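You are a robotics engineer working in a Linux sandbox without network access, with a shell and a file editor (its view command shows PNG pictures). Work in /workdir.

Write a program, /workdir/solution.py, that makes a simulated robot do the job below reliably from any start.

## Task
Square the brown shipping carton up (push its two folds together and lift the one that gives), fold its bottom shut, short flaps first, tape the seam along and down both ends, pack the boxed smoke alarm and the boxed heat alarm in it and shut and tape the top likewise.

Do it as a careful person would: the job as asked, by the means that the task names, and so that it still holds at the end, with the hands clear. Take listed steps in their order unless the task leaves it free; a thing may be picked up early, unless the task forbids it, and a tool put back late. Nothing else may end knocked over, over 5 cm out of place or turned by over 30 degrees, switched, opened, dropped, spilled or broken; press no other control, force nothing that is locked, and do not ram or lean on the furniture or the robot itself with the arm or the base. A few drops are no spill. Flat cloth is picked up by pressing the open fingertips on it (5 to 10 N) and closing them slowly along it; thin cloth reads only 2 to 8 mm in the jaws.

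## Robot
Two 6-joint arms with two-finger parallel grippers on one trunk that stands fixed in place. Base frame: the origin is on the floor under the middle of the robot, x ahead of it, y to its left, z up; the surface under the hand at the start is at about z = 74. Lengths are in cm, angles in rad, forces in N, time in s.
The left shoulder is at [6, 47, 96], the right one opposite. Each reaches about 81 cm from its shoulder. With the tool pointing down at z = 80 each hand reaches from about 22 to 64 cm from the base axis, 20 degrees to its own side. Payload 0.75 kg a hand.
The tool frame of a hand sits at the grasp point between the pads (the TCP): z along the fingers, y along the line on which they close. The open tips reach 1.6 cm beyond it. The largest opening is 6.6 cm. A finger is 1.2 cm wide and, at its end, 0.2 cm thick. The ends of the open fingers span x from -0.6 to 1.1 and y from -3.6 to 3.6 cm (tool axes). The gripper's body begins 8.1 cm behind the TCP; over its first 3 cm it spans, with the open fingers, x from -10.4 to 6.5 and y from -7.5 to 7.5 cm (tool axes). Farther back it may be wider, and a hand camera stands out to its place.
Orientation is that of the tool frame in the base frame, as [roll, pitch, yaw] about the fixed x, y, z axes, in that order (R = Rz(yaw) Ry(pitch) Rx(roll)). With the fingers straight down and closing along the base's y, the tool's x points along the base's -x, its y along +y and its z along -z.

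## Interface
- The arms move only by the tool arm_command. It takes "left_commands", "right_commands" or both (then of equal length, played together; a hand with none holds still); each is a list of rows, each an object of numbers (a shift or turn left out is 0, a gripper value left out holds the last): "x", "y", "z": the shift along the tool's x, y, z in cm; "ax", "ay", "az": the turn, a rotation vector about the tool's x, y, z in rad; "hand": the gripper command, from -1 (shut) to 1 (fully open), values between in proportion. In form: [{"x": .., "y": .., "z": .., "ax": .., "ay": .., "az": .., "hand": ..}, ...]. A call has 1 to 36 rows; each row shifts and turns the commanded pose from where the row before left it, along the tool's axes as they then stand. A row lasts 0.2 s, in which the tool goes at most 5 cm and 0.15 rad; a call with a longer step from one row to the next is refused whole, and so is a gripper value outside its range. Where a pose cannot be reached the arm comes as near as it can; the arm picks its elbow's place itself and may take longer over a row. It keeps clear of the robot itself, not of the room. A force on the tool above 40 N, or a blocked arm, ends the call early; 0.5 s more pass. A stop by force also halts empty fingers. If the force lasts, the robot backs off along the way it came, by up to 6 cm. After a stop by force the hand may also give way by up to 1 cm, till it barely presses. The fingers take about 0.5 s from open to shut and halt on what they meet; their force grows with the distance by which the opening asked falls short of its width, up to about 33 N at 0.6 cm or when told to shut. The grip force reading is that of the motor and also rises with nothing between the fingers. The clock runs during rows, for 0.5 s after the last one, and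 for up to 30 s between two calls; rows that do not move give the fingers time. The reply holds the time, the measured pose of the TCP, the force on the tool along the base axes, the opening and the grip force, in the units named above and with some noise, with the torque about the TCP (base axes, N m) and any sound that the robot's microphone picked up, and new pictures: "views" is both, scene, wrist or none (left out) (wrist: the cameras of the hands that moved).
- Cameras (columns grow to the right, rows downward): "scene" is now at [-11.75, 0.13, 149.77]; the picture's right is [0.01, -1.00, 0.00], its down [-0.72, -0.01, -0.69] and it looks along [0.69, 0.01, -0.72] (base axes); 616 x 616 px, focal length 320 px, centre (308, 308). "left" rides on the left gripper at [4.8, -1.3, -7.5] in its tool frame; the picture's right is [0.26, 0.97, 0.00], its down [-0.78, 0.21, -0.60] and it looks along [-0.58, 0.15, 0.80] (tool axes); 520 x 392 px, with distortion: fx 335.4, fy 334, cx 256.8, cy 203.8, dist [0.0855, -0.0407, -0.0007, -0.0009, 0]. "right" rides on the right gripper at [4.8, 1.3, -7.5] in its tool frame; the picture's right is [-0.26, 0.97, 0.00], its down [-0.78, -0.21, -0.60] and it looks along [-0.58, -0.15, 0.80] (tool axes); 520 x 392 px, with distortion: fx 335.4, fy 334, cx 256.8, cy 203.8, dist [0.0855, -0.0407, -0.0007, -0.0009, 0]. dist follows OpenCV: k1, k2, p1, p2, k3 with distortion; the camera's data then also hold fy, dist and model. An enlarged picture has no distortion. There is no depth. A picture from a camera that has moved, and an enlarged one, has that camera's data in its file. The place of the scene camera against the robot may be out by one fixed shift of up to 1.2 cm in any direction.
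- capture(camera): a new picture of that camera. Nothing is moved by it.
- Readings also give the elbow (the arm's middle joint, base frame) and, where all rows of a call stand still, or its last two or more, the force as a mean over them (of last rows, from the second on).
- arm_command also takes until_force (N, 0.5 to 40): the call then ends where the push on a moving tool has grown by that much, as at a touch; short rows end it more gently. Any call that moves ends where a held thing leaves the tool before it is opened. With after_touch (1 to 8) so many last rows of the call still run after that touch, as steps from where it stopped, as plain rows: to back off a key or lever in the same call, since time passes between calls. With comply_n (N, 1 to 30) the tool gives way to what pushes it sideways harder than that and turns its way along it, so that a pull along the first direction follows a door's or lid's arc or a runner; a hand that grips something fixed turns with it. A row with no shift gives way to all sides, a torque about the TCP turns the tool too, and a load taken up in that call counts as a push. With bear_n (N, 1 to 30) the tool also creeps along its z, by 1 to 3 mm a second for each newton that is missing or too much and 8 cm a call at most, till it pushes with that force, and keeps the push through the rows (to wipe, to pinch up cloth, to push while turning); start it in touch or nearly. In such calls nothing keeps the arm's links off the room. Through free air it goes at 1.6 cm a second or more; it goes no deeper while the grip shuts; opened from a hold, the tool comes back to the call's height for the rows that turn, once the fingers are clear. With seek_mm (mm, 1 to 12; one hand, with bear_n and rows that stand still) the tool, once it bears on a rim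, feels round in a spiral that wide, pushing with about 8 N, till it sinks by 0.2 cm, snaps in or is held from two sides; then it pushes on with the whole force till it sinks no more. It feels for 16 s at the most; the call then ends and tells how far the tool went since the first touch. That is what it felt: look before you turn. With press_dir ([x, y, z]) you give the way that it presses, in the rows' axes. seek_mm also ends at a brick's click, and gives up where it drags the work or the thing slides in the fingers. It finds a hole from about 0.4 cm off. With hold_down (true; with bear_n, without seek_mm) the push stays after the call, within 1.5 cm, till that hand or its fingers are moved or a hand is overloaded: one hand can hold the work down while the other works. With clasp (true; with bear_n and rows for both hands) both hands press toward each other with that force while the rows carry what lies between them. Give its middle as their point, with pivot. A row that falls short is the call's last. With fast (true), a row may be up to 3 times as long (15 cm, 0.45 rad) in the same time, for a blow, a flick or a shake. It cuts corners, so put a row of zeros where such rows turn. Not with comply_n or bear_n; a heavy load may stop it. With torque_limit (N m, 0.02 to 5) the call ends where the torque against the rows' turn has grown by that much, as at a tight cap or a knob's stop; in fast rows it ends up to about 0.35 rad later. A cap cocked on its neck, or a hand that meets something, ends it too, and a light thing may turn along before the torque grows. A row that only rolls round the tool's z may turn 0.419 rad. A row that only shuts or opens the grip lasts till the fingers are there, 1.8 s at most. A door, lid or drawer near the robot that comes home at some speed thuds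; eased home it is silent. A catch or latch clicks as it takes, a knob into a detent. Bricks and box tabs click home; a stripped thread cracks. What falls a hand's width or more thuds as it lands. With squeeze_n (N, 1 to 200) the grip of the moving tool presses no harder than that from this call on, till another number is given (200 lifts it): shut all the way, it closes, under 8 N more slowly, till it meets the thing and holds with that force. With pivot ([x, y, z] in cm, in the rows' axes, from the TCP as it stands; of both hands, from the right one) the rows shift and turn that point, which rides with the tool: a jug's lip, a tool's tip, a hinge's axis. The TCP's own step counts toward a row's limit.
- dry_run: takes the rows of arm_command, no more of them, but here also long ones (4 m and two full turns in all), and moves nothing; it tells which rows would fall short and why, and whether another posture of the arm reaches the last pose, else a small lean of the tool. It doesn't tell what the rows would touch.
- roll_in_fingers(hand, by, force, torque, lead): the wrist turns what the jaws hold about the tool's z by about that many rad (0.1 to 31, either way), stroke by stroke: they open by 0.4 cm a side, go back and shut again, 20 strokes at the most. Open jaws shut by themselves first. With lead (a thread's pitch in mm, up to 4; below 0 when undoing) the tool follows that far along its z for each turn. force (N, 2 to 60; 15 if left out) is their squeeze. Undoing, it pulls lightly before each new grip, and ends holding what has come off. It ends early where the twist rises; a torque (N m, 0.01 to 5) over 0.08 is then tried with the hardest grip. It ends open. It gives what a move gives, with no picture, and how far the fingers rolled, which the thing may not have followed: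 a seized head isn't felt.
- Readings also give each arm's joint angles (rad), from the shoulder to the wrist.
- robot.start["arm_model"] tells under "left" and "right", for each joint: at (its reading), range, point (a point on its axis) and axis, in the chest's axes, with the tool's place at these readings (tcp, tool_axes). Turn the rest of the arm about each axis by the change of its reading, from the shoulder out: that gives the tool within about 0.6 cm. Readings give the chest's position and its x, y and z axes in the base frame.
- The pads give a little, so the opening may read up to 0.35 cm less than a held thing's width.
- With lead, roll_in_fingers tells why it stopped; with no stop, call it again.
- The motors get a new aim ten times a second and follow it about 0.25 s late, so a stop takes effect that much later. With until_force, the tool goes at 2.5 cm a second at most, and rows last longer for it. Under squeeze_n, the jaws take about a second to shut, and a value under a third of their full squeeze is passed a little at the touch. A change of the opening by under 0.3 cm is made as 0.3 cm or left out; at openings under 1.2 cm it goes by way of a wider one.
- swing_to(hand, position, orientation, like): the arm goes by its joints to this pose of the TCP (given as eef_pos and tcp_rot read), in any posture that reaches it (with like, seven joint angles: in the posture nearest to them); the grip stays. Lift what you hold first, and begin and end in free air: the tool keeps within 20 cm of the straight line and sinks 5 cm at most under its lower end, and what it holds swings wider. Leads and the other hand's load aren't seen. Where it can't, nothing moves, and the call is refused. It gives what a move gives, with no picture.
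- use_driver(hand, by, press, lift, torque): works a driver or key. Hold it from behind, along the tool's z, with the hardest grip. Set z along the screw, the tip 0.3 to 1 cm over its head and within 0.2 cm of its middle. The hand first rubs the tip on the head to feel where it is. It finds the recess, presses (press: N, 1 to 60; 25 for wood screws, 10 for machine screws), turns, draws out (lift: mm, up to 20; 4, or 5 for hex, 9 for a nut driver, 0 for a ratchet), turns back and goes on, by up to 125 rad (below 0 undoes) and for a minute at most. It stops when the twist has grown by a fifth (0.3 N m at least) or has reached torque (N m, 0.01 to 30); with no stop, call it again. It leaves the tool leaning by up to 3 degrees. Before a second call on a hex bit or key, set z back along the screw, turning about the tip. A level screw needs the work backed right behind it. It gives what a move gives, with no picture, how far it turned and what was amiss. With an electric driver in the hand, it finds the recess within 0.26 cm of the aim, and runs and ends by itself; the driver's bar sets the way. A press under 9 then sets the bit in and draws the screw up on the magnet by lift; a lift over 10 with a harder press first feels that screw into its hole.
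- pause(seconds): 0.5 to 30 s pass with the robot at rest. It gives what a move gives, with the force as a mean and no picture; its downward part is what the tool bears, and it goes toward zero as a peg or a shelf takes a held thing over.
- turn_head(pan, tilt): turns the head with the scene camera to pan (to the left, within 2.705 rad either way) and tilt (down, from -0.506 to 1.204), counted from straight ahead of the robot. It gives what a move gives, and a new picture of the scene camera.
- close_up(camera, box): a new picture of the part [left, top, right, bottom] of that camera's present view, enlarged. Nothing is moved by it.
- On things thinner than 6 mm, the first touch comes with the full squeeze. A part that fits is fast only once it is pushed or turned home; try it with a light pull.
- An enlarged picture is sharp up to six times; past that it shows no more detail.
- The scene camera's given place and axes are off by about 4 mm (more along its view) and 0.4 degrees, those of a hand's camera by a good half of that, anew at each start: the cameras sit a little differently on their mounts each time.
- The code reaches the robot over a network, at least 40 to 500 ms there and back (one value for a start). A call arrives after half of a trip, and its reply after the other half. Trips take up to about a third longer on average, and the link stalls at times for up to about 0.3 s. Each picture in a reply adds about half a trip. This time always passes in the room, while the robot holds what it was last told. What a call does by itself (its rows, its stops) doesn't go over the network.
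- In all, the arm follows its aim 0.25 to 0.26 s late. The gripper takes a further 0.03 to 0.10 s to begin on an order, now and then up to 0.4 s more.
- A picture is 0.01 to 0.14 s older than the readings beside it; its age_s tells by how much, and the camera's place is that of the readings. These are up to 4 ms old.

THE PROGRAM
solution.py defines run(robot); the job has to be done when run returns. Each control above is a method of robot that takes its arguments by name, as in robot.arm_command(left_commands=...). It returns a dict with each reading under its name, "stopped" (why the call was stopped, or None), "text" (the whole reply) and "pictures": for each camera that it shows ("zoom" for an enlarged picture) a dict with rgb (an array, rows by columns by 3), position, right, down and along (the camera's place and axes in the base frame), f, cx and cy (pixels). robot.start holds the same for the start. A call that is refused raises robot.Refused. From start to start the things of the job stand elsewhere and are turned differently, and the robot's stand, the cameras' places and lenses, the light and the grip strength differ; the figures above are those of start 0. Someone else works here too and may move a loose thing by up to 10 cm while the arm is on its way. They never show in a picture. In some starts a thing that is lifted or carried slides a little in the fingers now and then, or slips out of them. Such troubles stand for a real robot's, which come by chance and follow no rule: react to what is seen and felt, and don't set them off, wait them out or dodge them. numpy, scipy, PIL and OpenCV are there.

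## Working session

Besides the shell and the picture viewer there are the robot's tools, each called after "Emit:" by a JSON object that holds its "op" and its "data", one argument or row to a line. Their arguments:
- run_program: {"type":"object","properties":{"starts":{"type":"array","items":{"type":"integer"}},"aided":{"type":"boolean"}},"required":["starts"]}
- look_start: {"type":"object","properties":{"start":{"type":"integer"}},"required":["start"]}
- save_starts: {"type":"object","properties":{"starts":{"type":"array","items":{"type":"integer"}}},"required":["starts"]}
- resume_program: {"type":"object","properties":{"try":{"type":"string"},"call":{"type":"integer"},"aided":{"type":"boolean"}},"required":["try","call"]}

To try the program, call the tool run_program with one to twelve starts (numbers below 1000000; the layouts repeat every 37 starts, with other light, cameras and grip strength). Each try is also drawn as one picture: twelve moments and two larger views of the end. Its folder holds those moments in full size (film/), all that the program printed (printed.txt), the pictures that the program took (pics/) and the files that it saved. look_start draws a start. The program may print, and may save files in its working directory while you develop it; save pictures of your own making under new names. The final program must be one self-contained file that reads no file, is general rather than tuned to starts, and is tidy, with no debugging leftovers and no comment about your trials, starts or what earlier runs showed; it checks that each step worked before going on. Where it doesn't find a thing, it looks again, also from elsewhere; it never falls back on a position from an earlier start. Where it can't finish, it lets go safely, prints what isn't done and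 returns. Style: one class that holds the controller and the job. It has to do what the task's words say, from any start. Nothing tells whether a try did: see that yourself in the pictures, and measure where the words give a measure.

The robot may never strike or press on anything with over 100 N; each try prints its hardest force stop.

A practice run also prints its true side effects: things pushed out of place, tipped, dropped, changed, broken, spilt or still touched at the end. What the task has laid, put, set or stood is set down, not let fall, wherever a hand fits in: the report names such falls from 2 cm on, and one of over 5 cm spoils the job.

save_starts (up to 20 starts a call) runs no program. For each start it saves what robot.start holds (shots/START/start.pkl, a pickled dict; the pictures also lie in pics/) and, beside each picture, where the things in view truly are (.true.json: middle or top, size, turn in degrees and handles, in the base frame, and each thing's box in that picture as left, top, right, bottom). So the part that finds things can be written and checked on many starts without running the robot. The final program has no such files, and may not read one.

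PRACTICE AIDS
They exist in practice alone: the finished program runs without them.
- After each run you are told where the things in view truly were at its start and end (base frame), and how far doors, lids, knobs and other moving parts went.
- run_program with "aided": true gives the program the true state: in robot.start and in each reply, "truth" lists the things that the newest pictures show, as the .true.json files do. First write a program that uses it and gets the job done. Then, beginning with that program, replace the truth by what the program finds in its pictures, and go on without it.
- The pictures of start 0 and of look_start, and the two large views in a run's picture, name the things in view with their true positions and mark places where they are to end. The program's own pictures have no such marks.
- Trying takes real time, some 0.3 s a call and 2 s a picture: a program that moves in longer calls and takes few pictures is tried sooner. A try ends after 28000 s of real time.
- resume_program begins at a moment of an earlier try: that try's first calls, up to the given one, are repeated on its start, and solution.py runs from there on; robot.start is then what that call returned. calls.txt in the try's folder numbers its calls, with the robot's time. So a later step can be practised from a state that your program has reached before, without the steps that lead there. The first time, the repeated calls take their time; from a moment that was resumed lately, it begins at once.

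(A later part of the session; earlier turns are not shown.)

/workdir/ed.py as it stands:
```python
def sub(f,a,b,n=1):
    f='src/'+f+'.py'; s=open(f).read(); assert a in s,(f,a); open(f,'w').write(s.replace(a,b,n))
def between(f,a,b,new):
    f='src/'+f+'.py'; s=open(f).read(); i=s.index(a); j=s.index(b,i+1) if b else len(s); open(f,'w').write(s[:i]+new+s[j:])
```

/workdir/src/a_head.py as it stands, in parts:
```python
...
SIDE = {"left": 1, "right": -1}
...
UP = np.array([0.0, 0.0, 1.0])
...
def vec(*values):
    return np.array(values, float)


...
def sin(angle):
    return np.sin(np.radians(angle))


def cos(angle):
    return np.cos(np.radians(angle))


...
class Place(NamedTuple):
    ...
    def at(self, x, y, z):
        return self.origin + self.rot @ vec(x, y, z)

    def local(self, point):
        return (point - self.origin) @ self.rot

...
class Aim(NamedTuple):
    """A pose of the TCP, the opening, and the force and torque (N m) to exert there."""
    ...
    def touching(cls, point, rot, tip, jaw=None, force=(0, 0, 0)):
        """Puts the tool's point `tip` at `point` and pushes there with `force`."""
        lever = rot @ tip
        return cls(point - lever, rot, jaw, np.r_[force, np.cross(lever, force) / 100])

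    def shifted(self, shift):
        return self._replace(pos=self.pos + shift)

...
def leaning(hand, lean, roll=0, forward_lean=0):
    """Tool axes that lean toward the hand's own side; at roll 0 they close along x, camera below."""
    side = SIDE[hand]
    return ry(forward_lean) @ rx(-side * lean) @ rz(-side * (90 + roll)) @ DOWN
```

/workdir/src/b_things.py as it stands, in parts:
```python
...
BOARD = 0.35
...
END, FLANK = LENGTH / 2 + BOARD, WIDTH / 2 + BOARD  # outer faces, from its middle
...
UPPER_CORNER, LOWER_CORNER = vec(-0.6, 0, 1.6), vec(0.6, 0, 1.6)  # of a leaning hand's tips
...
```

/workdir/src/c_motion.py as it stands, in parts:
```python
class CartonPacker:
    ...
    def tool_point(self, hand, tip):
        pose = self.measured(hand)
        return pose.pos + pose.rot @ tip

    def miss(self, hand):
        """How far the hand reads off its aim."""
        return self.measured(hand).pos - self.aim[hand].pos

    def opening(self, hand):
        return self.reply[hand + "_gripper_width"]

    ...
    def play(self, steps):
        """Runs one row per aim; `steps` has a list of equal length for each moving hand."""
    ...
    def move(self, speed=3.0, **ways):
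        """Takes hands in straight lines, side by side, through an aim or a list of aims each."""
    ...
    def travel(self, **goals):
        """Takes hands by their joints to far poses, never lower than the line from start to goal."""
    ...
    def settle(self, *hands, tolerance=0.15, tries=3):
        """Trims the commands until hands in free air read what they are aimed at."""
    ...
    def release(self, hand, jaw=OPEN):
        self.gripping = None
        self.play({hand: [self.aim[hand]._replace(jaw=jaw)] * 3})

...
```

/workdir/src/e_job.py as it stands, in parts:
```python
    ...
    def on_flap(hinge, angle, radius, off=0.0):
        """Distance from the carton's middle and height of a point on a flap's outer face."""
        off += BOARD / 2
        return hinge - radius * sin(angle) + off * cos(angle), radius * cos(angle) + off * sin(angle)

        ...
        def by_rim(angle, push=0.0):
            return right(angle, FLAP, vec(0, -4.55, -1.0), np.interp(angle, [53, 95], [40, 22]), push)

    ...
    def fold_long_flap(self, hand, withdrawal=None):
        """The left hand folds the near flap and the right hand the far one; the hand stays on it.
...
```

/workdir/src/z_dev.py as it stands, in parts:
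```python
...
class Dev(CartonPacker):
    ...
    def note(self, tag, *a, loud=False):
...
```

```bash
cd /workdir; sed -n 270,520p src/e_job.py
```

```text
        self.note("aloft")
        self.move_both([clasp(goal.raised(1), last, 0, 12), clasp(goal.raised(-0.3), last, 0, 12)], 1.0)
        self.move_both([clasp(goal, last), clasp(goal, last, 3)], 1.0)
        self.move(**clasp(goal.raised(16), last, 6))
        self.go_home(*SIDE)

    def stand_up(self):
        """Stands the lying tube on end, its bottom flaps up."""
        self.tumble(self.carton, Place(vec(38, -7, TABLE + TUBE / 2), 0), (-90, 0), OPEN)
        self.carton = Place(vec(38, -7, HINGES["bottom"]), 0)

    def turn_over(self):
        self.carton = self.find_carton("bottom", shut=True)
        self.tumble(self.carton.raised(-8.7), Place(vec(38, -5, TABLE + 9.3), 0), (90, -90), 4.4)
        self.carton = Place(vec(38, -5, HINGES["top"]), 0)

    @staticmethod
    def across_seam(hand, carton, height=0.0, force=(0, 0, 0)):
        """Open fingertips on both long flaps, near that hand's end of the seam."""
        return Aim.touching(carton.at(0, SIDE[hand] * 8.5, 0.6 + height), carton.rot @ leaning(hand, 35),
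                            LOWER_CORNER, OPEN, carton.rot @ vec(*force))

    def swivel(self, goal):
        """Slides and turns the carton under both hands, which press on its shut flaps."""
        way = np.sign(goal.yaw - self.carton.yaw)
        self.move_both([{hand: self.across_seam(hand, self.carton.toward(goal, share), 0, (-3 * way * side, 0, -6))
                         for hand, side in SIDE.items()} for share in np.linspace(0, 1, 12)], 1.5)
        self.move(**{hand: self.across_seam(hand, goal, 0, (0, 0, -6)) for hand in SIDE})
        self.carton = goal

    # ------------------------------------------------------------------------ folding

    @staticmethod
    def on_flap(hinge, angle, radius, off=0.0):
        """Distance from the carton's middle and height of a point on a flap's outer face."""
        off += BOARD / 2
        return hinge - radius * sin(angle) + off * cos(angle), radius * cos(angle) + off * sin(angle)

    def fold_short_flaps(self, limit):
        """Creases both and leaves the open right jaws on them, a finger on each; gives their way out."""
        carton, lane, hinge = self.carton, 4.5, LENGTH / 2 + BOARD / 2

        def right(angle, radius, tip, lean, push=0.0, off=0.0):
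            along, height = self.on_flap(hinge, angle, radius, off)
            return Aim.touching(carton.at(lane, -along, height), carton.rot @ rx(lean) @ DOWN, tip, OPEN,
                                carton.rot @ vec(0, push * cos(angle), -push * sin(angle)))

        def by_tip(angle, push=0.0, off=0.0):
            return right(angle, 6.5, vec(0, -3.4, 1.6), np.interp(angle, [0, 100], [42, 20]), push, off + 0.1)

        def by_rim(angle, push=0.0):
            return right(angle, FLAP, vec(0, -4.55, -1.0), np.interp(angle, [53, 95], [40, 22]), push)

        def pair(angle, off=0.0):
            push = 0 if off else np.interp(angle, [0, 15], [0, 3])
            left = self.on_flap(hinge, angle, np.interp(angle, [0, 90], [6.3, 4.8]), off + 0.7 * cos(angle) ** 2)
            return {"left": Aim.touching(carton.at(lane, *left), carton.rot @ leaning("left", 45), vec(0.4, 0, 1.6), 0,
                                         carton.rot @ vec(0, -push * cos(angle), -push * sin(angle))),
                    "right": by_tip(angle, push, off)}

        self.travel(**{hand: aim.shifted(8 * UP) for hand, aim in pair(0, 4).items()})
        self.move(**pair(0, 4))
        self.settle(*SIDE)
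        self.move_both([pair(angle) for angle in np.linspace(0, 95, 16)], 1.5)
        self.note("short")
        self.move(1.5, right=[by_tip(angle) for angle in (80, 65, 50)] + [by_tip(50, off=3), by_rim(53).shifted(2 * UP)])
        self.settle("right")
        self.note("released")
        self.move(1.0, right=[by_rim(angle, np.interp(angle, [53, 90, 97], [0, 2.5, 5])) for angle in np.linspace(53, limit, 7)])
        self.move(left=[Aim.touching(carton.at(*point), carton.rot @ leaning("left", 45), TIP)
                        for point in ((lane, 11, 4), (lane, 16, 12))])
        self.note("wedge", carton.local(self.tool_point("right", vec(0, 3.4, 1.6))))
        self.checkpoint("wedge")
        return [by_rim(limit).shifted(carton.rot @ vec(0, *shift)) for shift in ((0, 1.5), (0, 4), (-5, 13))]

    def fold_long_flap(self, hand, withdrawal=None):
        """The left hand folds the near flap and the right hand the far one; the hand stays on it.

        The fingers begin by overhanging the rim, so that they press the carton onto the table
        rather than push it along, and end leaning away from the other flap.
        """
        carton, side = self.carton, SIDE[hand]

        def aim(inward, height, overhang=8, force=(0, 0)):
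            return Aim.touching(carton.at(side * (inward - FLANK), side * 4, BOARD + height),
                                carton.rot @ leaning(hand, 35, 0, side * overhang), LOWER_CORNER, 0,
                                carton.rot @ vec(side * force[0], 0, -force[1]))

        self.travel(**{hand: aim(-3, 13).shifted(carton.rot @ vec(0, side * 9, 0))})
        self.move(**{hand: [aim(-3, 9), aim(-1.8, 7.9)]})
        self.move(0.7, **{hand: [aim(1, 6.5, 8, (2, 3)), aim(3.6, 4.4, 8, (2, 5)), aim(5, 1.5, -6, (1, 7))]})
        self.note("long", carton.local(self.tool_point(hand, LOWER_CORNER)))
        if withdrawal:
            self.move(1.5, right=withdrawal)
        self.move(0.7, **{hand: aim(5.3, 0.25, -23, (0, 8))})
        self.note("long shut", carton.local(self.tool_point(hand, LOWER_CORNER)))

    def press_across(self, hand):
        self.lift(7, hand)
        self.move(1.5, **{hand: [self.across_seam(hand, self.carton, 7), self.across_seam(hand, self.carton, 0.5, (0, 0, -3)),
                                 self.across_seam(hand, self.carton, 0, (0, 0, -8))]})
        self.note("across", self.carton.local(self.tool_point(hand, LOWER_CORNER)))

    def fold_shut(self, end):
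        self.carton = self.find_carton(end, shut=False)
        self.fold_long_flap("left", self.fold_short_flaps(102 if end == "bottom" else 97))
        self.fold_long_flap("right")
        for hand in SIDE:
            self.press_across(hand)
        self.carton = self.find_carton(end, shut=True)

    # ------------------------------------------------------------------------ taping

    def gun_aim(self, height=0.0, jaw=0.0, weight=GUN_WEIGHT):
        """The right hand on the handle of the gun, which is that high over its resting place."""
        point = self.gun_rest.at(0, 0, GUN_LEVEL - TABLE + height)
        return Aim.touching(point, self.gun_rest.rot @ GUN_TAKEN, -GUN_TAKEN.T @ GUN_GRIP, jaw, weight * UP)

    def take_gun(self):
        for _ in range(4):
            self.gun_rest = self.find_gun()
            hover, grasp = (self.gun_aim(h, 5.5, 0) for h in (7, 0))
            self.travel(right=hover.shifted(14 * UP))
            self.move(right=hover)
            self.settle("right")
            if self.still_there(gun_shape, self.gun_rest):
                self.move(1.0, right=grasp)
                self.settle("right")
                self.grip("right")
                if self.holds_gun():
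                    self.move(1.0, right=self.gun_aim(6))
                    self.move(right=self.gun_aim(30))
                    return
                self.release("right", 5.5)
            self.move(right=hover.shifted(14 * UP))
            self.go_home("right")
        raise Trouble("the tape gun could not be picked up")

    def holds_gun(self):
        return 1.6 < self.opening("right") < 2.9

    def return_gun(self):
        self.travel(right=self.gun_aim(30))
        self.move(right=self.gun_aim(3))
        self.settle("right")
        self.move(0.5, right=self.gun_aim(-0.2, weight=0))
        self.release("right", 5.5)
        self.move(2.0, right=self.aim["right"].shifted(20 * UP))
        self.go_home("right")

    def rolling(self, along, height, tilt, force=(0, 0)):
        """The gun upright, tilted forward by `tilt`, its roller at that point of the seam's plane."""
        gun = self.carton.rot @ rx(-tilt) @ np.array([[0, 0, -1], [0, -1, 0], [-1, 0, 0]])
        push = self.carton.rot @ vec(0, *force)
        give = GUN_GIVE * (push @ gun[:, 1]) * gun[:, 1]
        aim = Aim.touching(self.carton.at(0, along, height) + give, gun @ GUN_CARRIED, self.roller, 0, push)
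        weight = np.r_[GUN_WEIGHT * UP, np.cross(-gun @ GUN_GRIP, GUN_WEIGHT * UP) / 100]
        return aim._replace(wrench=aim.wrench + weight)

    def roll(self, *legs, speed=0.8):
        """Rolls through the legs; returns how far the roller ends from the last one (along, height)."""
        self.move(speed, right=[self.rolling(*leg) for leg in legs])
        if not self.holds_gun():
            raise Trouble("the tape gun slipped out of the hand")
        aim = self.aim["right"]
        miss = (self.tool_point("right", self.roller) - aim.pos - aim.rot @ self.roller) @ self.carton.rot
        self.note("roll", np.round(legs[-1][:3], 1), miss)
        return miss[1:]

    def hold_from_side(self):
        def aim(x, y, z, push=0):
            return Aim.touching(self.carton.at(x, y, z), self.carton.rot @ rz(120) @ leaning("right", 40),
                                LOWER_CORNER, 0, -push * UP)

        self.lift(3, "left")
        self.move(left=self.aim["left"].shifted(self.carton.rot @ vec(0, 8, 6)))
        self.travel(left=aim(7, 9, 9))
        self.move(1.5, left=[aim(6, 4, 3), aim(6, 4, 0.6), aim(6, 4, 0.6, 12)])

    def lay_tape(self):
        """Up the first end wall, along the seam and down the other wall, where the blade cuts."""
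        self.roller = GUN_CARRIED.T @ (GUN_ROLLER - GUN_GRIP)
        wall, top, tail = END + 1.05, 1.6, -5.5
        start = self.rolling(-wall - 3, 3, 0)
        self.travel(right=start.shifted(vec(-3, -10, 0)))
        self.move(2.0, right=[start, self.rolling(-wall - 2, tail, -5)])
        self.settle("right")
        near = -wall + self.roll((-wall, tail, -5), (-wall, tail, -5, (8, 0)))[0]
        near += self.roll((near, tail, -5, (8, 0)), (near, -1.5, -5, (8, 0)))[0]
        for height in np.arange(0, top + 2, 0.5):
            if self.roll((near, height, -5, (8, 0)))[0] > 1:
                break
        near += wall
        top += self.roll((near - wall + 3, height, -5), (near - wall + 3, top, -5, (0, -8)))[1]
        top += self.roll((near - 3, top, -5, (1, -8)))[1]
        self.hold_from_side()
        top += self.roll((near + 5, top, 17, (1, -8)), (near + 9, top, 35, (1, -8)))[1]
        top += self.roll((near + END - 1.5, top, 50, (1, -8)))[1]
        for along in near + np.arange(END - 0.5, END + 3, 0.5):
            if self.roll((along, top, 55, (0, -8)))[1] < -0.5:
                break
        far = along + 0.3
        far += self.roll((far, top - 1.5, 58, (-4, -3)), (far, top - 2.5, 60, (-8, 0)))[0]
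        far += self.roll((far, top - 7, 60, (-8, 0)))[0]
        self.roll((far, top - 7, 28, (-5, 0)))
        self.roll((far, top - 7, 28), (far + 3, top - 7, 30), (far + 3, 6, 30), speed=1.5)

    def tape(self, end):
        """Expects both hands pressing on the shut flaps."""
        self.swivel(Place(vec(37, -11, HINGES[end]), 52))
        self.move(left=self.across_seam("left", self.carton, 0, (0, 0, -12)))
        self.lift(7, "right")
        self.go_home("right")
        self.carton = self.find_carton(end, shut=True)
        self.take_gun()
        self.checkpoint("gun " + end)
        self.lay_tape()
        self.lift(14, "left")
        self.go_home("left")
        self.move(right=self.rolling(0, 8, 30))
        self.return_gun()

    def turn_back(self):
        self.carton = self.find_carton("bottom", shut=True)
        self.travel(**{hand: self.across_seam(hand, self.carton, 8) for hand in SIDE})
        self.move(1.5, **{hand: self.across_seam(hand, self.carton) for hand in SIDE})
        self.swivel(Place(vec(38, -6, HINGES["bottom"]), 0))
        self.lift(12, *SIDE)
        self.go_home(*SIDE)

    # ------------------------------------------------------------------------ the job

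    def get_ready(self):
        for hand in SIDE:
            self.anchor(hand)
        self.go_home(*SIDE)
        self.calibrate()

    def steps(self):
        return [("getting ready", self.get_ready),
                ("setting the boxes aside", self.park_boxes),
                ("squaring the carton up", self.square_up),
                ("standing the carton bottom up", self.stand_up),
                ("folding the bottom shut", lambda: self.fold_shut("bottom")),
                ("taping the bottom", lambda: self.tape("bottom")),
                ("turning the carton back", self.turn_back),
                ("turning the carton over", self.turn_over),
                ("packing the alarms", self.pack),
                ("folding the top shut", lambda: self.fold_shut("top")),
                ("taping the top", lambda: self.tape("top"))]
```

```bash
cd /workdir; cat src/z_dev.py build.py ed.py grid.py vt.py; cat x4.py; ls runs | tail -20
```

```text
# ============================================================================ DEV
import sys, base64, json, pickle, time, traceback
np.set_printoptions(precision=2, suppress=True, linewidth=170)
STATE, FIRST, LAST, NOTES, LOUD = None, 0, 99, True, False
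#CONFIG


def fmt(x):
    if isinstance(x, Place): return '(%.1f %.1f %.1f|%.0f)' % (*x.origin, x.yaw)
    if isinstance(x, (float, np.floating)): return '%.2f' % x
    return str(x)


def log(*a, loud=False):
    s = ' '.join(map(fmt, a)); open('log.txt', 'a').write(s + '\n')
    if loud or LOUD: print(s)


class Counting:
    def __init__(self, robot, n):
        self._r, self.n, self.start, self.Refused, self.heard, self.T, self.pic = robot, n, robot.start, robot.Refused, [], {}, None

    def __getattr__(self, name):
        def call(**kw):
            self.n += 1
            r = getattr(self._r, name)(**kw)
            if r.get('pictures'):
                self.pic = next(iter(r['pictures'].values())); self.truth = r.get('truth') or []
                self.T = {t['name'].replace('brown shipping carton ', ''): t for t in self.truth}
            for l in r['text'].split('\n'):
                if l.startswith('heard'):
                    self.heard.append(l[7:])
                    if set(l[7:].replace(',', ' ').split()) - {'rip', 'snap'}: log('  HEARD', self.n, l[:100], loud=True)
                elif name not in ('dry_run', 'capture', 'close_up', 'turn_head') and not l.startswith(('hardest', 'stops so', 'time', 'left_', 'right_', 'chest', 'head', 'left joints', 'right joints', 'truth')) and l.strip():
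                    log('  TEXT', self.n, l[:200], loud=True)
            return r
        return call


def true_place(T, name, guess):
    if name in BOXES:
        t = T['boxed ' + name]; return Place(vec(*t['centre'][:2], t['foot_top_z'][0]), guess.yaw + wrap(t['yaw'] - guess.yaw, 180))
    if name == 'tape gun':
        t = T['red tape gun']; return Place(vec(*t['centre'][:2], TABLE), t['yaw'])
    if name == 'carton': return true_carton(T, guess)
    t = T['inside']; p = Place(vec(*t['top'][:2], TABLE), t['yaw'] + 90)
    return Place(p.at(5.7, 12 if name == 'tube' else -8.5, 0), p.yaw)


class Dev(CartonPacker):
    def save(self, tag, **more):
        cam, name = self.robot.pic, 'g%03d_%s' % (self.robot.n, tag.replace(' ', '_'))
        cv2.imwrite(name + '.png', cam['rgb'][:, :, ::-1])
        json.dump({k: (v.tolist() if hasattr(v, 'tolist') else v) for k, v in cam.items() if k != 'rgb'} | {'truth': self.robot.truth, 'corr': self.correction.tolist(), 'tint': self.table_tint.tolist(), 'read': {k: v for k, v in self.reply.items() if k.startswith(('left', 'right'))}} | more, open(name + '.json', 'w'))

    def state(self):
        T = self.robot.T; g = lambda n, k='now': T.get(n, {}).get(k)
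        try: c = fmt(true_carton(T, self.carton))
        except Exception: c = ''
        r = lambda x: '-' if x is None else '%.0f' % x
        return f"| {c} wall {r(g('left wall'))} B {' '.join(r(g(n + ' bottom flap')) for n in ('left', 'right', 'front', 'back'))} T {' '.join(r(g(n + ' top flap')) for n in ('left', 'right', 'front', 'back'))}"

    def note(self, tag, *a, loud=False):
        s = ''
        if tag == 'seen':
            if a[1] is not None:
                self.save(a[0], place=[*a[1].origin, a[1].yaw])
                try:
                    t = true_place(self.robot.T, a[0], a[1]); e = (a[1].origin - t.origin)[:2]; s = 'ERR %.2f %.2f %.1f' % (*e, wrap(a[1].yaw - t.yaw))
                    loud = np.abs(e).max() > 1 and a[2] > 0.45
                    if a[0] in ('carton', 'tube'): s += ' ' + self.state()
                except Exception: pass
        elif tag == 'tip': self.save(tag)
        elif tag == 'still': self.save(tag, place=[*a[0].origin, a[0].yaw])
        elif tag not in ('roll', 'calibrated') and not tag.startswith('q ') and (NOTES is True or any(tag.startswith(n) for n in NOTES) or tag in ('end', 'failed')):
            self.look(self.carton.origin if self.carton else vec(38, -10, 80), 30); self.save(tag); s = self.state()
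        log(self.robot.n, tag, *a, ' '.join(self.robot.heard), s, loud=loud); self.robot.heard.clear()

    def checkpoint(self, tag):
        st = {k: v for k, v in self.__dict__.items() if k not in ('robot', 'reply', 'overview')}
        plain = lambda v: ({'_t': type(v).__name__, 'v': tuple(v)} if isinstance(v, (Aim, Place)) else {k: plain(x) for k, x in v.items()} if isinstance(v, dict) else v)
        open('cp_%03d_%s.b64' % (self.robot.n, tag.replace(' ', '_')), 'wb').write(base64.b64encode(pickle.dumps((self.robot.n, plain(st)))))
        log('==', self.robot.n, 't=%.0f' % self.reply['time'], tag)


def true_carton(T, guess):
    yaws = [np.degrees(np.arctan2(t['axis'][1], t['axis'][0])) for n, t in T.items() if 'flap' in n and n[0] in 'fb']
    yaws = yaws or [np.degrees(np.arctan2(t['axis'][1], t['axis'][0])) + 90 for n, t in T.items() if 'flap' in n]
    yaw = guess.yaw + np.mean([wrap(y + 90 - guess.yaw, 180) for y in yaws])
    walls = {n: np.array(T[n]['centre']) for n in ('left wall', 'right wall', 'back wall', 'brown shipping carton') if n in T}
    for a, b in (('left wall', 'right wall'), ('back wall', 'brown shipping carton')):
        if a in walls and b in walls: return Place((walls[a] + walls[b]) / 2, yaw)
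    cs = []
    for n, w in walls.items():
        d = rz(yaw) @ (vec(0, 12.17, 0) if n[0] in 'lr' else vec(8.67, 0, 0))
        cs.append(min((w + d, w - d), key=lambda c: np.linalg.norm((c - guess.origin)[:2])))
    return Place(np.mean(cs, axis=0), yaw)


def run(robot):
    n, st = pickle.loads(base64.b64decode(STATE)) if STATE else (0, {})
    job = Dev(Counting(robot, n))
    rich = lambda v: ({'Aim': Aim, 'Place': Place}[v['_t']](*v['v']) if '_t' in v else {k: rich(x) for k, x in v.items()}) if isinstance(v, dict) else v
    job.__dict__.update(rich(st))
    try:
        if 'custom' in globals(): return custom(job)
        for i, (name, step) in enumerate(job.steps()):
            if FIRST <= i <= LAST:
                job.checkpoint('%d %s' % (i, name)); step()
        job.checkpoint('%d end' % (LAST + 1)); job.note('end', loud=True)
    except Exception:
        log('FAILED', repr(sys.exc_info()[1])[:200], [f'{f.name}:{f.lineno}' for f in traceback.extract_tb(sys.exc_info()[2])][1:], loud=True); job.note('failed', loud=True)
import sys,glob,re
# build.py final | build.py [first last] [cp=run:call] [truth=0] [notes=a,b] [x=file]
parts=''.join(open(f).read() for f in sorted(glob.glob('src/[a-f]_*.py')))
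a=sys.argv[1:]
if a==['final']:
    parts=re.sub(r'\n *self\.(note|checkpoint)\(.*','',parts)
    open('solution.py','w').write(parts.rstrip()+'\n'); sys.exit()
o=dict(x.split('=') for x in a if '=' in x); n=[int(x) for x in a if '=' not in x]
cfg=''
if n: cfg+='FIRST,LAST=%d,%d\n'%tuple(n)
if 'cp' in o:
    r,c=o['cp'].split(':'); f=glob.glob('runs/%s*/cp_%03d_*'%(r,int(c)))[0]; print(f); cfg+='STATE=%r\n'%open(f).read()
if 'loud' in o: cfg+='LOUD=True\n'
if 'notes' in o: cfg+='NOTES=%r\n'%[x for x in o['notes'].split(',') if x]
open('solution.py','w').write(parts+open('src/z_dev.py').read().replace('#CONFIG',cfg)+(open(o['x']).read() if 'x' in o else ''))
def sub(f,a,b,n=1):
    f='src/'+f+'.py'; s=open(f).read(); assert a in s,(f,a); open(f,'w').write(s.replace(a,b,n))
def between(f,a,b,new):
    f='src/'+f+'.py'; s=open(f).read(); i=s.index(a); j=s.index(b,i+1) if b else len(s); open(f,'w').write(s[:i]+new+s[j:])
import sys,cv2,numpy as np,glob,os
# grid.py run cols size names...
run=sorted(glob.glob('runs/*'))[-1] if sys.argv[1]=='-' else glob.glob('runs/'+sys.argv[1]+'*')[0]
cols=int(sys.argv[2]); S=int(sys.argv[3]); ims=[]
for n in sys.argv[4:]:
    for f in sorted(glob.glob(f'{run}/{n}.png')):
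        im=cv2.imread(f); k=S/max(im.shape[:2]); im=cv2.resize(im,None,fx=k,fy=k,interpolation=cv2.INTER_AREA)
        im=(255*(im/255.)**0.75).astype(np.uint8)
        cv2.putText(im,os.path.basename(f)[:-4],(5,18),0,0.6,(0,255,255),2); ims.append(im)
H=max(i.shape[0] for i in ims)
ims=[cv2.copyMakeBorder(i,0,H-i.shape[0],0,S-i.shape[1],0) for i in ims]
while len(ims)%cols: ims.append(ims[0]*0)
cv2.imwrite('m.png',np.vstack([np.hstack(ims[i:i+cols]) for i in range(0,len(ims),cols)]))
print(run,len(ims))
# offline vision test on old snapshots
import json,glob,sys,time
exec(''.join(open(f).read() for f in sorted(glob.glob('src/[ab]_*.py'))))
np.set_printoptions(precision=2,suppress=True,linewidth=170)
exec(open('src/z_dev.py').read().split('def true_carton')[1].join(['def true_carton','']).split('def run')[0])
def load(f,ref=vec(4.73,.122,.282),corr=np.zeros(6)):
    f=glob.glob('runs/'+f+'.json')[0]; j=json.load(open(f)); p={k:(np.array(v) if isinstance(v,list) and k!='truth' else v) for k,v in j.items()}; p['rgb']=cv2.imread(f[:-4]+'png')[:,:,::-1]
    return View(p,corr,ref),{t['name'].replace('brown shipping carton ',''):t for t in j['truth'] or []}
def draw(v,shape,place,*form):
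    im=(255*(v.picture['rgb'][:,:,::-1]/255.)**.7).astype(np.uint8).copy()
    for c,S in shape(place.local(v.position),*form).items():
        for s in S: cv2.polylines(im,[cv2.convexHull((16*(v.pixels(place.origin+s@place.rot.T)-.5)).astype(np.int32))],True,(0,255,0),1,cv2.LINE_AA,4)
    return im
def sheet(ims,cols=3,S=420):
    ims=[cv2.resize(i,(S,S),interpolation=cv2.INTER_AREA) for i in ims]
    while len(ims)%cols: ims.append(ims[0]*0)
    cv2.imwrite('m.png',np.vstack([np.hstack(ims[i:i+cols]) for i in range(0,len(ims),cols)]))
if __name__=='__main__':
    ims=[]
    def rep(n,v,shape,g,*form):
        t=time.time(); r=v.fit(shape,Place(g.origin+vec(1.5,-2,0),g.yaw+6),*form); print(n,r[0].origin-g.origin,round(r[0].yaw-g.yaw,1),np.array(r[1:]),'%.2fs'%(time.time()-t)); ims.append(draw(v,shape,*r[:-1]))
    for f in('057*/g051_flat','057*/g067_flat'):
        v,T=load(f); t=T['inside']; p=Place(vec(*t['top'][:2],TABLE),t['yaw']+90); rep(f,v,flat_shape,Place(p.at(5.7,-8.5,0),p.yaw))
    for f in('057*/g090_tube','057*/g102_tube'):
        v,T=load(f); t=T['inside']; p=Place(vec(*t['top'][:2],TABLE),t['yaw']+90); a=T['left wall']['now'] if 'left wall' in T else 180-T['back wall']['now']; print(a); rep(f,v,tube_shape,Place(p.at(5.7,12,0),p.yaw),a+7)
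    for f,e,sh,y in(('060*/g115_bottom_open','bottom',0,0),('060*/g153_bottom_shut','bottom',1,0),('060*/g160_bottom_shut','bottom',1,50),('062*/g386_end','top',1,50),('062*/g289_top_open','top',0,0)):
        v,T=load(f); p=true_carton(T,Place(vec(38,-8,90),y)); rep(f,v,carton_shape(HINGES[e],sh),Place(np.r_[p.origin[:2],HINGES[e]],p.yaw))
    v,T=load('060*/g169_gun'); t=T['red tape gun']; rep('gun',v,gun_shape,Place(vec(*t['centre'][:2],TABLE),t['yaw']))
    for f in glob.glob('runs/061*/g*box.json'):
        v,T=load(f[5:-5])
        if v.picture['f']>400:
            n=min(BOXES,key=lambda n:np.linalg.norm(v.pixels(np.array(T['boxed '+n]['centre']))-308)); t=T['boxed '+n]; rep(n,v,box_shape(BOXES[n]),Place(vec(*t['centre'][:2],t['foot_top_z'][0]),t['yaw']))
    sheet(ims,4,320)

def custom(job):
    self, hand = job, 'left'
    carton, side = self.carton, SIDE[hand]
    def aim(inward, height, overhang=8, force=(0, 0)):
        return Aim.touching(carton.at(side * (inward - FLANK), side * 4, BOARD + height),
                            carton.rot @ leaning(hand, 35, 0, side * overhang), LOWER_CORNER, 0,
                            carton.rot @ vec(side * force[0], 0, -force[1]))
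    self.travel(**{hand: aim(-3, 13).shifted(carton.rot @ vec(0, side * 9, 0))})
    self.move(**{hand: [aim(-3, 9), aim(-1.8, 7.9)]})
    P = [aim(-1.8, 7.9), aim(1, 6.5, 8, (2, 3)), aim(3.6, 4.4, 8, (2, 5)), aim(5, 1.5, -6, (1, 7))]
    for way in ([P[0]], P[1:3], P[3:]):
        self.move(0.7, left=way)
        self.note('step', carton.local(self.tool_point(hand, LOWER_CORNER)) + vec(FLANK, 0, -BOARD), self.miss('left'), self.miss('right'), self.felt('left').round())
063_start0
063_start12
063_start5
064_start0
064_start12
064_start5
065_start12
065_start20
065_start5
066_start12
066_start20
066_start5
067_start5
068_start5
069_start5
070_start5
071_start5
072_start5
073_start5
074_start5
```

```bash
cd /workdir; cat runs/072_start5/log.txt | cut -c1-220; echo; cat runs/073_start5/log.txt | cut -c1-220; echo; cat runs/074_start5/log.txt | cut -c1-220; ls runs/072_start5 runs/073_start5 runs/074_start5; python3 grid.py 073 4 400 'g*'
```

```text
== 152 t=300 4 folding the bottom shut
154 seen carton (38.3 -6.8 94.8|0) 0.90  ERR 0.04 0.70 0.3 | (38.2 -7.5 88.9|0) wall 88 B 0 -0 0 0 T - -0 - -
160 short  | (37.9 -7.1 88.9|1) wall 88 B 98 94 0 0 T 0 -0 3 -2
165 released  | (38.0 -7.1 88.9|1) wall 88 B 100 49 0 0 T 0 -0 2 -1
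168 wedge [ 4.46  5.06 -0.3 ]  | (38.2 -7.2 88.9|0) wall 88 B 94 95 0 1 T 0 -0 0 0
172 long [-5.06  3.42  2.25]  | (40.9 -8.2 88.9|-7) wall 92 B 101 99 23 -1 T 0 -0 -3 5
175 long shut [-3.6   4.07  0.54]  | (42.8 -8.5 88.9|-10) wall 90 B 79 76 11 -1 T 0 -0 -2 2
179 long [ 3.54 -3.88  1.54]  | (42.8 -8.5 88.9|-10) wall 90 B 79 76 11 -4 T 0 -0 -1 2
181 long shut [ 4.86 -4.5   3.24]  | (44.1 -8.8 89.6|-10) wall 90 B 79 76 11 -4 T 0 -0 -1 3
184 across [-0.08  8.74 -0.68]  | (47.1 -10.9 88.9|-23) wall 91 B 72 85 12 -0 T -0 0 -0 1
187 across [-0.23 -8.54  0.1 ]  | (44.5 -12.1 88.9|-34) wall 91 B 69 93 8 -0 T -0 0 0 1
188 seen carton (48.0 -11.1 94.8|11) 0.80  ERR 3.43 1.04 45.4 | (44.5 -12.1 88.9|-34) wall 91 B 69 93 8 -0 T -0 0 0 1
190 seen carton (47.8 -11.0 94.8|-61) 0.84  ERR 3.29 1.11 -27.3 | (44.5 -12.1 88.9|-34) wall 91 B 69 94 8 -0 T -0 0 0 1
== 190 t=364 5 taping the bottom
FAILED Trouble('the left hand cannot reach [47. -2. 97.]') ['<lambda>:1209', 'tape:1174', 'swivel:991', 'move_both:493', 'move:490', 'play:446', 'command_for:431']
191 failed  | (44.5 -12.1 88.9|-34) wall 91 B 69 94 8 -0 T -0 0 0 1

154 seen carton (38.3 -6.8 94.8|1) 0.90  ERR 0.00 0.72 0.8 | (38.2 -7.5 88.9|0) wall 88 B 0 -0 0 0 T - -0 - -
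161 short  | (37.9 -7.0 88.9|1) wall 88 B 98 92 0 0 T 0 -0 3 -2
166 released  | (38.0 -7.0 88.9|1) wall 88 B 102 48 0 0 T 0 -0 2 -1
169 wedge [ 4.45  4.95 -0.3 ]  | (38.2 -7.2 88.9|1) wall 88 B 94 96 0 1 T 0 -0 0 0
== 169 t=326 wedge
173 step [-0.61  4.05  7.52] [0.23 0.07 0.09] [-0.03  0.32  0.71] [ 2. -2.  1.]  | (38.2 -7.2 88.9|1) wall 88 B 94 96 3 1 T 0 -0 0 1
175 step [0.3  3.99 7.46] [0.22 0.02 0.49] [-0.02  0.31  0.7 ] [ 1. -1.  3.]  | (38.2 -7.2 88.9|1) wall 89 B 94 96 9 1 T 0 -0 -0 1
177 step [1.38 3.94 7.24] [ 0.36 -0.02  0.74] [-0.01  0.3   0.69] [ 2. -2.  4.]  | (38.2 -7.2 88.9|1) wall 89 B 94 96 16 1 T 0 -0 -0 1
179 step [2.73 3.93 6.69] [ 0.83 -0.02  0.89] [-0.01  0.3   0.69] [ 4. -5.  5.]  | (38.2 -7.2 88.9|1) wall 89 B 94 96 26 1 T 0 -0 -0 1
181 step [3.12 3.77 5.39] [ 0.38 -0.2   0.29] [-0.01  0.29  0.69] [ 4. -7.  1.]  | (38.2 -7.2 88.9|1) wall 89 B 94 96 34 1 T 0 -0 -0 1
183 step [3.42 3.62 4.37] [-0.17 -0.37 -0.04] [0.01 0.29 0.69] [ 4. -9. -1.]  | (38.2 -7.2 88.9|1) wall 89 B 94 96 40 1 T 0 -0 -0 1
185 step [3.5  3.57 3.99] [-0.56 -0.41  0.58] [0.03 0.3  0.67] [-0. -2.  4.]  | (38.3 -7.2 88.9|-0) wall 89 B 94 96 43 2 T 0 -0 -1 2
187 step [3.92 3.54 3.02] [-0.61 -0.44  0.57] [0.04 0.31 0.67] [-2. -0.  3.]  | (38.3 -7.2 88.9|-0) wall 89 B 94 96 55 2 T 0 -0 -1 2
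189 step [4.45 3.52 2.06] [-0.54 -0.46  0.56] [0.04 0.31 0.67] [-1. -1.  3.]  | (38.3 -7.2 88.9|-0) wall 89 B 94 96 68 2 T 0 -0 -1 2

174 step [-1.53  4.05  8.01] [0.27 0.07 0.1 ] [-0.04  0.34  0.71] [ 2. -3.  1.]  | (38.2 -7.2 88.9|1) wall 88 B 94 96 0 1 T 0 -0 0 0
176 step [3.62 3.75 4.43] [ 0.02 -0.24  0.03] [-0.01  0.33  0.71] [ 4. -8. -1.]  | (38.2 -7.2 88.9|1) wall 88 B 94 96 42 1 T 0 -0 -0 1
178 step [4.17 3.44 2.1 ] [-0.82 -0.54  0.6 ] [0.01 0.32 0.7 ] [-2. -1.  3.]  | (38.2 -7.2 88.9|1) wall 88 B 94 96 67 1 T 0 -0 -0 1
runs/072_start5:
calls.txt
cp_152_4_folding_the_bottom_shut.b64
cp_190_5_taping_the_bottom.b64
film
film.png
g154_carton.json
g154_carton.png
g160_short.json
g160_short.png
g165_released.json
g165_released.png
g168_wedge.json
g168_wedge.png
g172_long.json
g172_long.png
g175_long_shut.json
g175_long_shut.png
g179_long.json
g179_long.png
g181_long_shut.json
g181_long_shut.png
g184_across.json
g184_across.png
g187_across.json
g187_across.png
g188_carton.json
g188_carton.png
g190_carton.json
g190_carton.png
g191_failed.json
g191_failed.png
log.txt
pics
printed.txt
solution.py

runs/073_start5:
calls.txt
cp_169_wedge.b64
film
film.png
g154_carton.json
g154_carton.png
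g161_short.json
g161_short.png
g166_released.json
g166_released.png
g169_wedge.json
g169_wedge.png
g173_step.json
g173_step.png
g175_step.json
g175_step.png
g177_step.json
g177_step.png
g179_step.json
g179_step.png
g181_step.json
g181_step.png
g183_step.json
g183_step.png
g185_step.json
g185_step.png
g187_step.json
g187_step.png
g189_step.json
g189_step.png
log.txt
pics
printed.txt
solution.py

runs/074_start5:
calls.txt
film
film.png
g174_step.json
g174_step.png
g176_step.json
g176_step.png
g178_step.json
g178_step.png
log.txt
pics
printed.txt
solution.py
runs/073_start5 16
```

View /workdir/m.png

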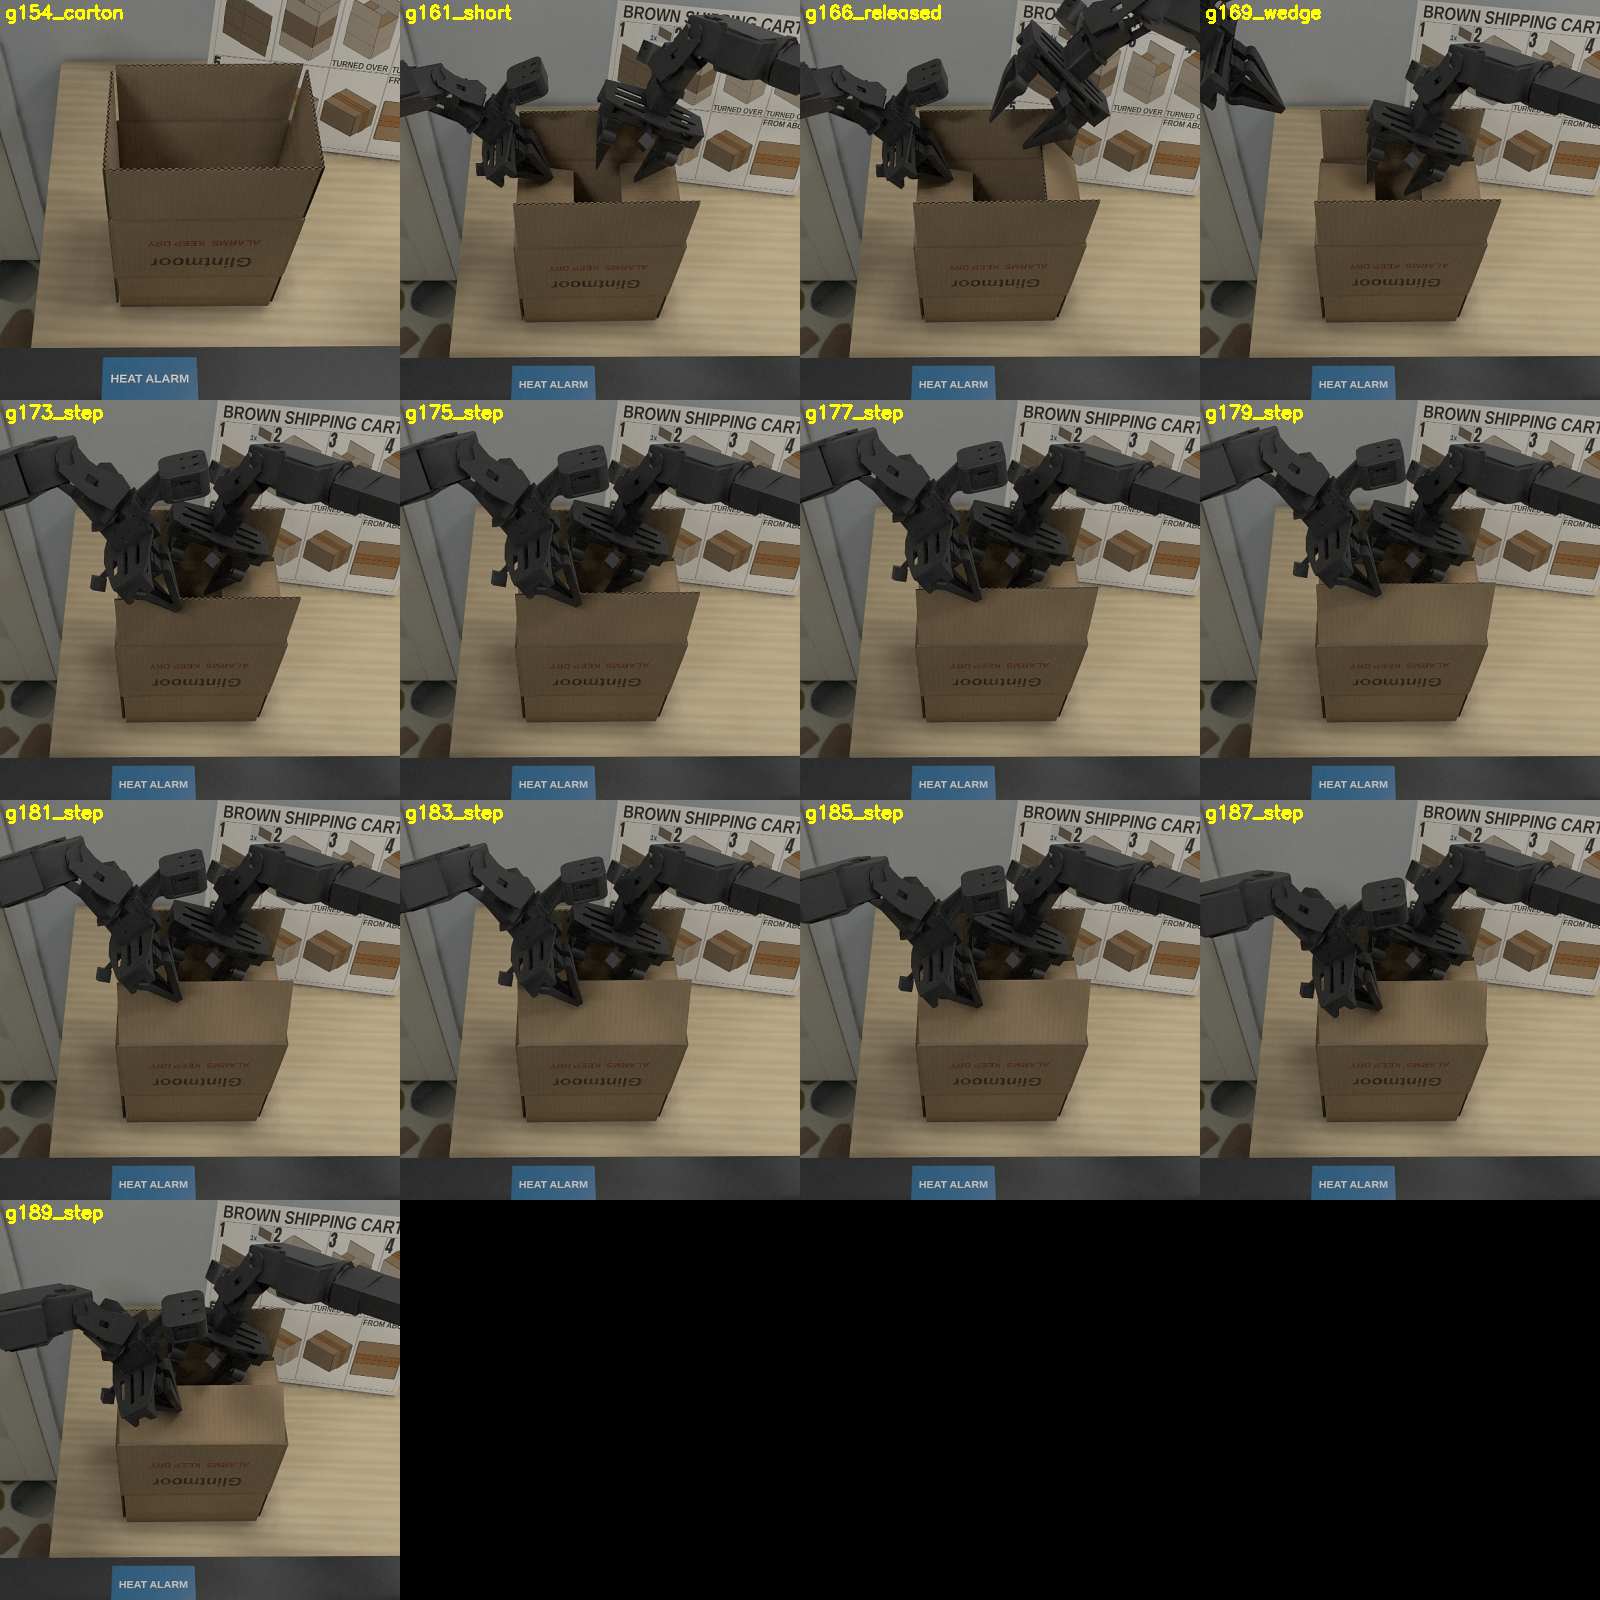

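```bash
cd /workdir; python3 grid.py 072 3 560 'g168*' 'g172*' 'g175*'; cat runs/072_start5/calls.txt | tail -42 | cut -c1-200 | head -30
```

```text
runs/072_start5 3
150 291.8 s arm_command
151 293.9 s arm_command
152 300.0 s arm_command
153 300.3 s capture
154 300.9 s close_up
155 303.8 s arm_command
156 305.3 s arm_command
157 306.3 s arm_command
158 307.4 s arm_command
159 311.9 s arm_command
160 312.2 s close_up
161 315.8 s arm_command
162 316.8 s arm_command
163 317.9 s arm_command
164 318.9 s arm_command
165 319.3 s close_up
166 323.1 s arm_command
167 325.2 s arm_command
168 325.5 s close_up
169 328.0 s arm_command
170 329.9 s arm_command
171 333.7 s arm_command
172 334.1 s close_up
173 337.4 s arm_command
174 339.2 s arm_command
175 339.6 s close_up
176 343.9 s arm_command
177 345.8 s arm_command
178 349.7 s arm_command
179 350.0 s close_up
```

View /workdir/m.png

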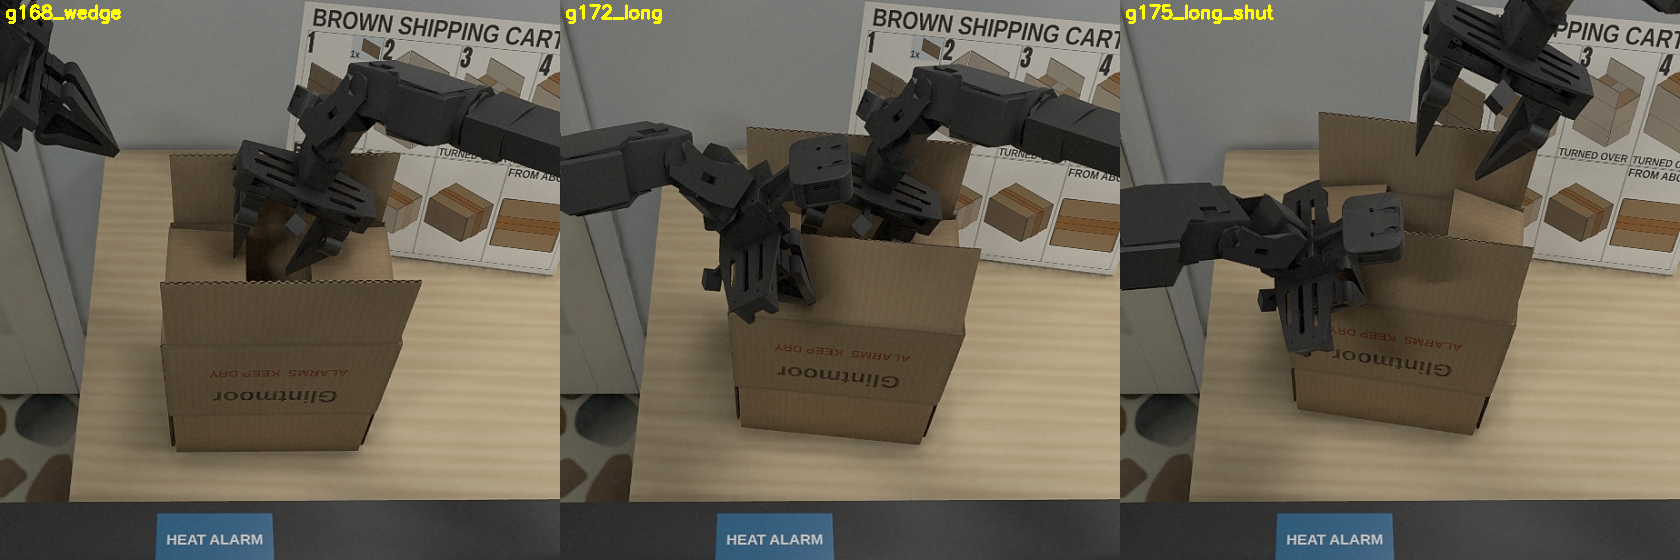

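```bash
cd /workdir; cat > /tmp/p.py <<'EOF'
from ed import *
between('e_job','    def fold_long_flap','    def press_across','''    def fold_long_flap(self, hand, withdrawal=None):
        """The left hand folds the near flap and the right hand the far one; the hand stays on it.

        A stiff new flap that is merely pushed takes the carton along, so it is first creased in the jaws.
        """
        carton, side = self.carton, SIDE[hand]

        def point(angle, radius, along, off):
            across, height = self.on_flap(FLANK - BOARD / 2, angle, radius, off)
            return carton.at(-side * across, side * along, BOARD + height)

        def pinching(angle, jaw=0.0, back=0.0):
            rot = carton.rot @ leaning(hand, 60, 0, side * angle)
            return Aim(point(angle, 7, 10.3, -BOARD / 2) - back * rot[:, 2], rot, jaw)

        def pressing(angle, push=0.0, off=0.0):
            rot = carton.rot @ leaning(hand, 40, 0, side * np.interp(angle, [35, 70, 90], [0, -6, -23]))
            return Aim.touching(point(angle, 6, 4.5, off), rot, LOWER_CORNER, 0,
                                carton.rot @ vec(side * push * cos(angle), 0, -push * sin(angle)))

        self.travel(**{hand: pinching(0, 5, 7).shifted(5 * UP)})
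        self.move(**{hand: pinching(0, 5, 5)})
        self.settle(hand)
        self.move(1.5, **{hand: pinching(0, 5)})
        self.play({hand: [pinching(0)] * 3})
        self.note("pinched", self.opening(hand), self.miss(hand))
        self.move(1.0, **{hand: [pinching(angle) for angle in range(6, 61, 6)]})
        self.note("creased", self.miss(hand))
        self.move(1.5, **{hand: [pinching(angle) for angle in (52, 44, 36)]})
        self.release(hand, 3)
        self.move(2.0, **{hand: [pinching(36, 3, 6), pinching(20, 0, 7).shifted(3 * UP), pressing(30, off=3).shifted(4 * UP),
                                 pressing(30, off=1.5)]})
        self.note("let go")
        self.move(1.0, **{hand: [pressing(angle, np.interp(angle, [35, 65], [0, 3.5])) for angle in range(35, 71, 5)]})
        self.note("long", carton.local(self.tool_point(hand, LOWER_CORNER)))
        if withdrawal:
            self.move(1.5, right=withdrawal)
        self.move(0.7, **{hand: [pressing(80, 6), pressing(90, 8)]})
        self.note("long shut", carton.local(self.tool_point(hand, LOWER_CORNER)))

''')
sub('e_job','np.interp(angle, [53, 95], [40, 22])','np.interp(angle, [50, 95], [40, 22])')
sub('e_job','by_rim(53).shifted','by_rim(50).shifted')
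sub('e_job','np.interp(angle, [53, 90, 97], [0, 2.5, 5])) for angle in np.linspace(53, limit, 7)','np.interp(angle, [50, 90, 97], [0, 2.5, 5])) for angle in np.linspace(50, limit, 7)')
EOF
python3 /tmp/p.py; python3 build.py 4 4 cp=071_start5:152 loud=1
```

```text
runs/071_start5/cp_152_4_folding_the_bottom_shut.b64
```

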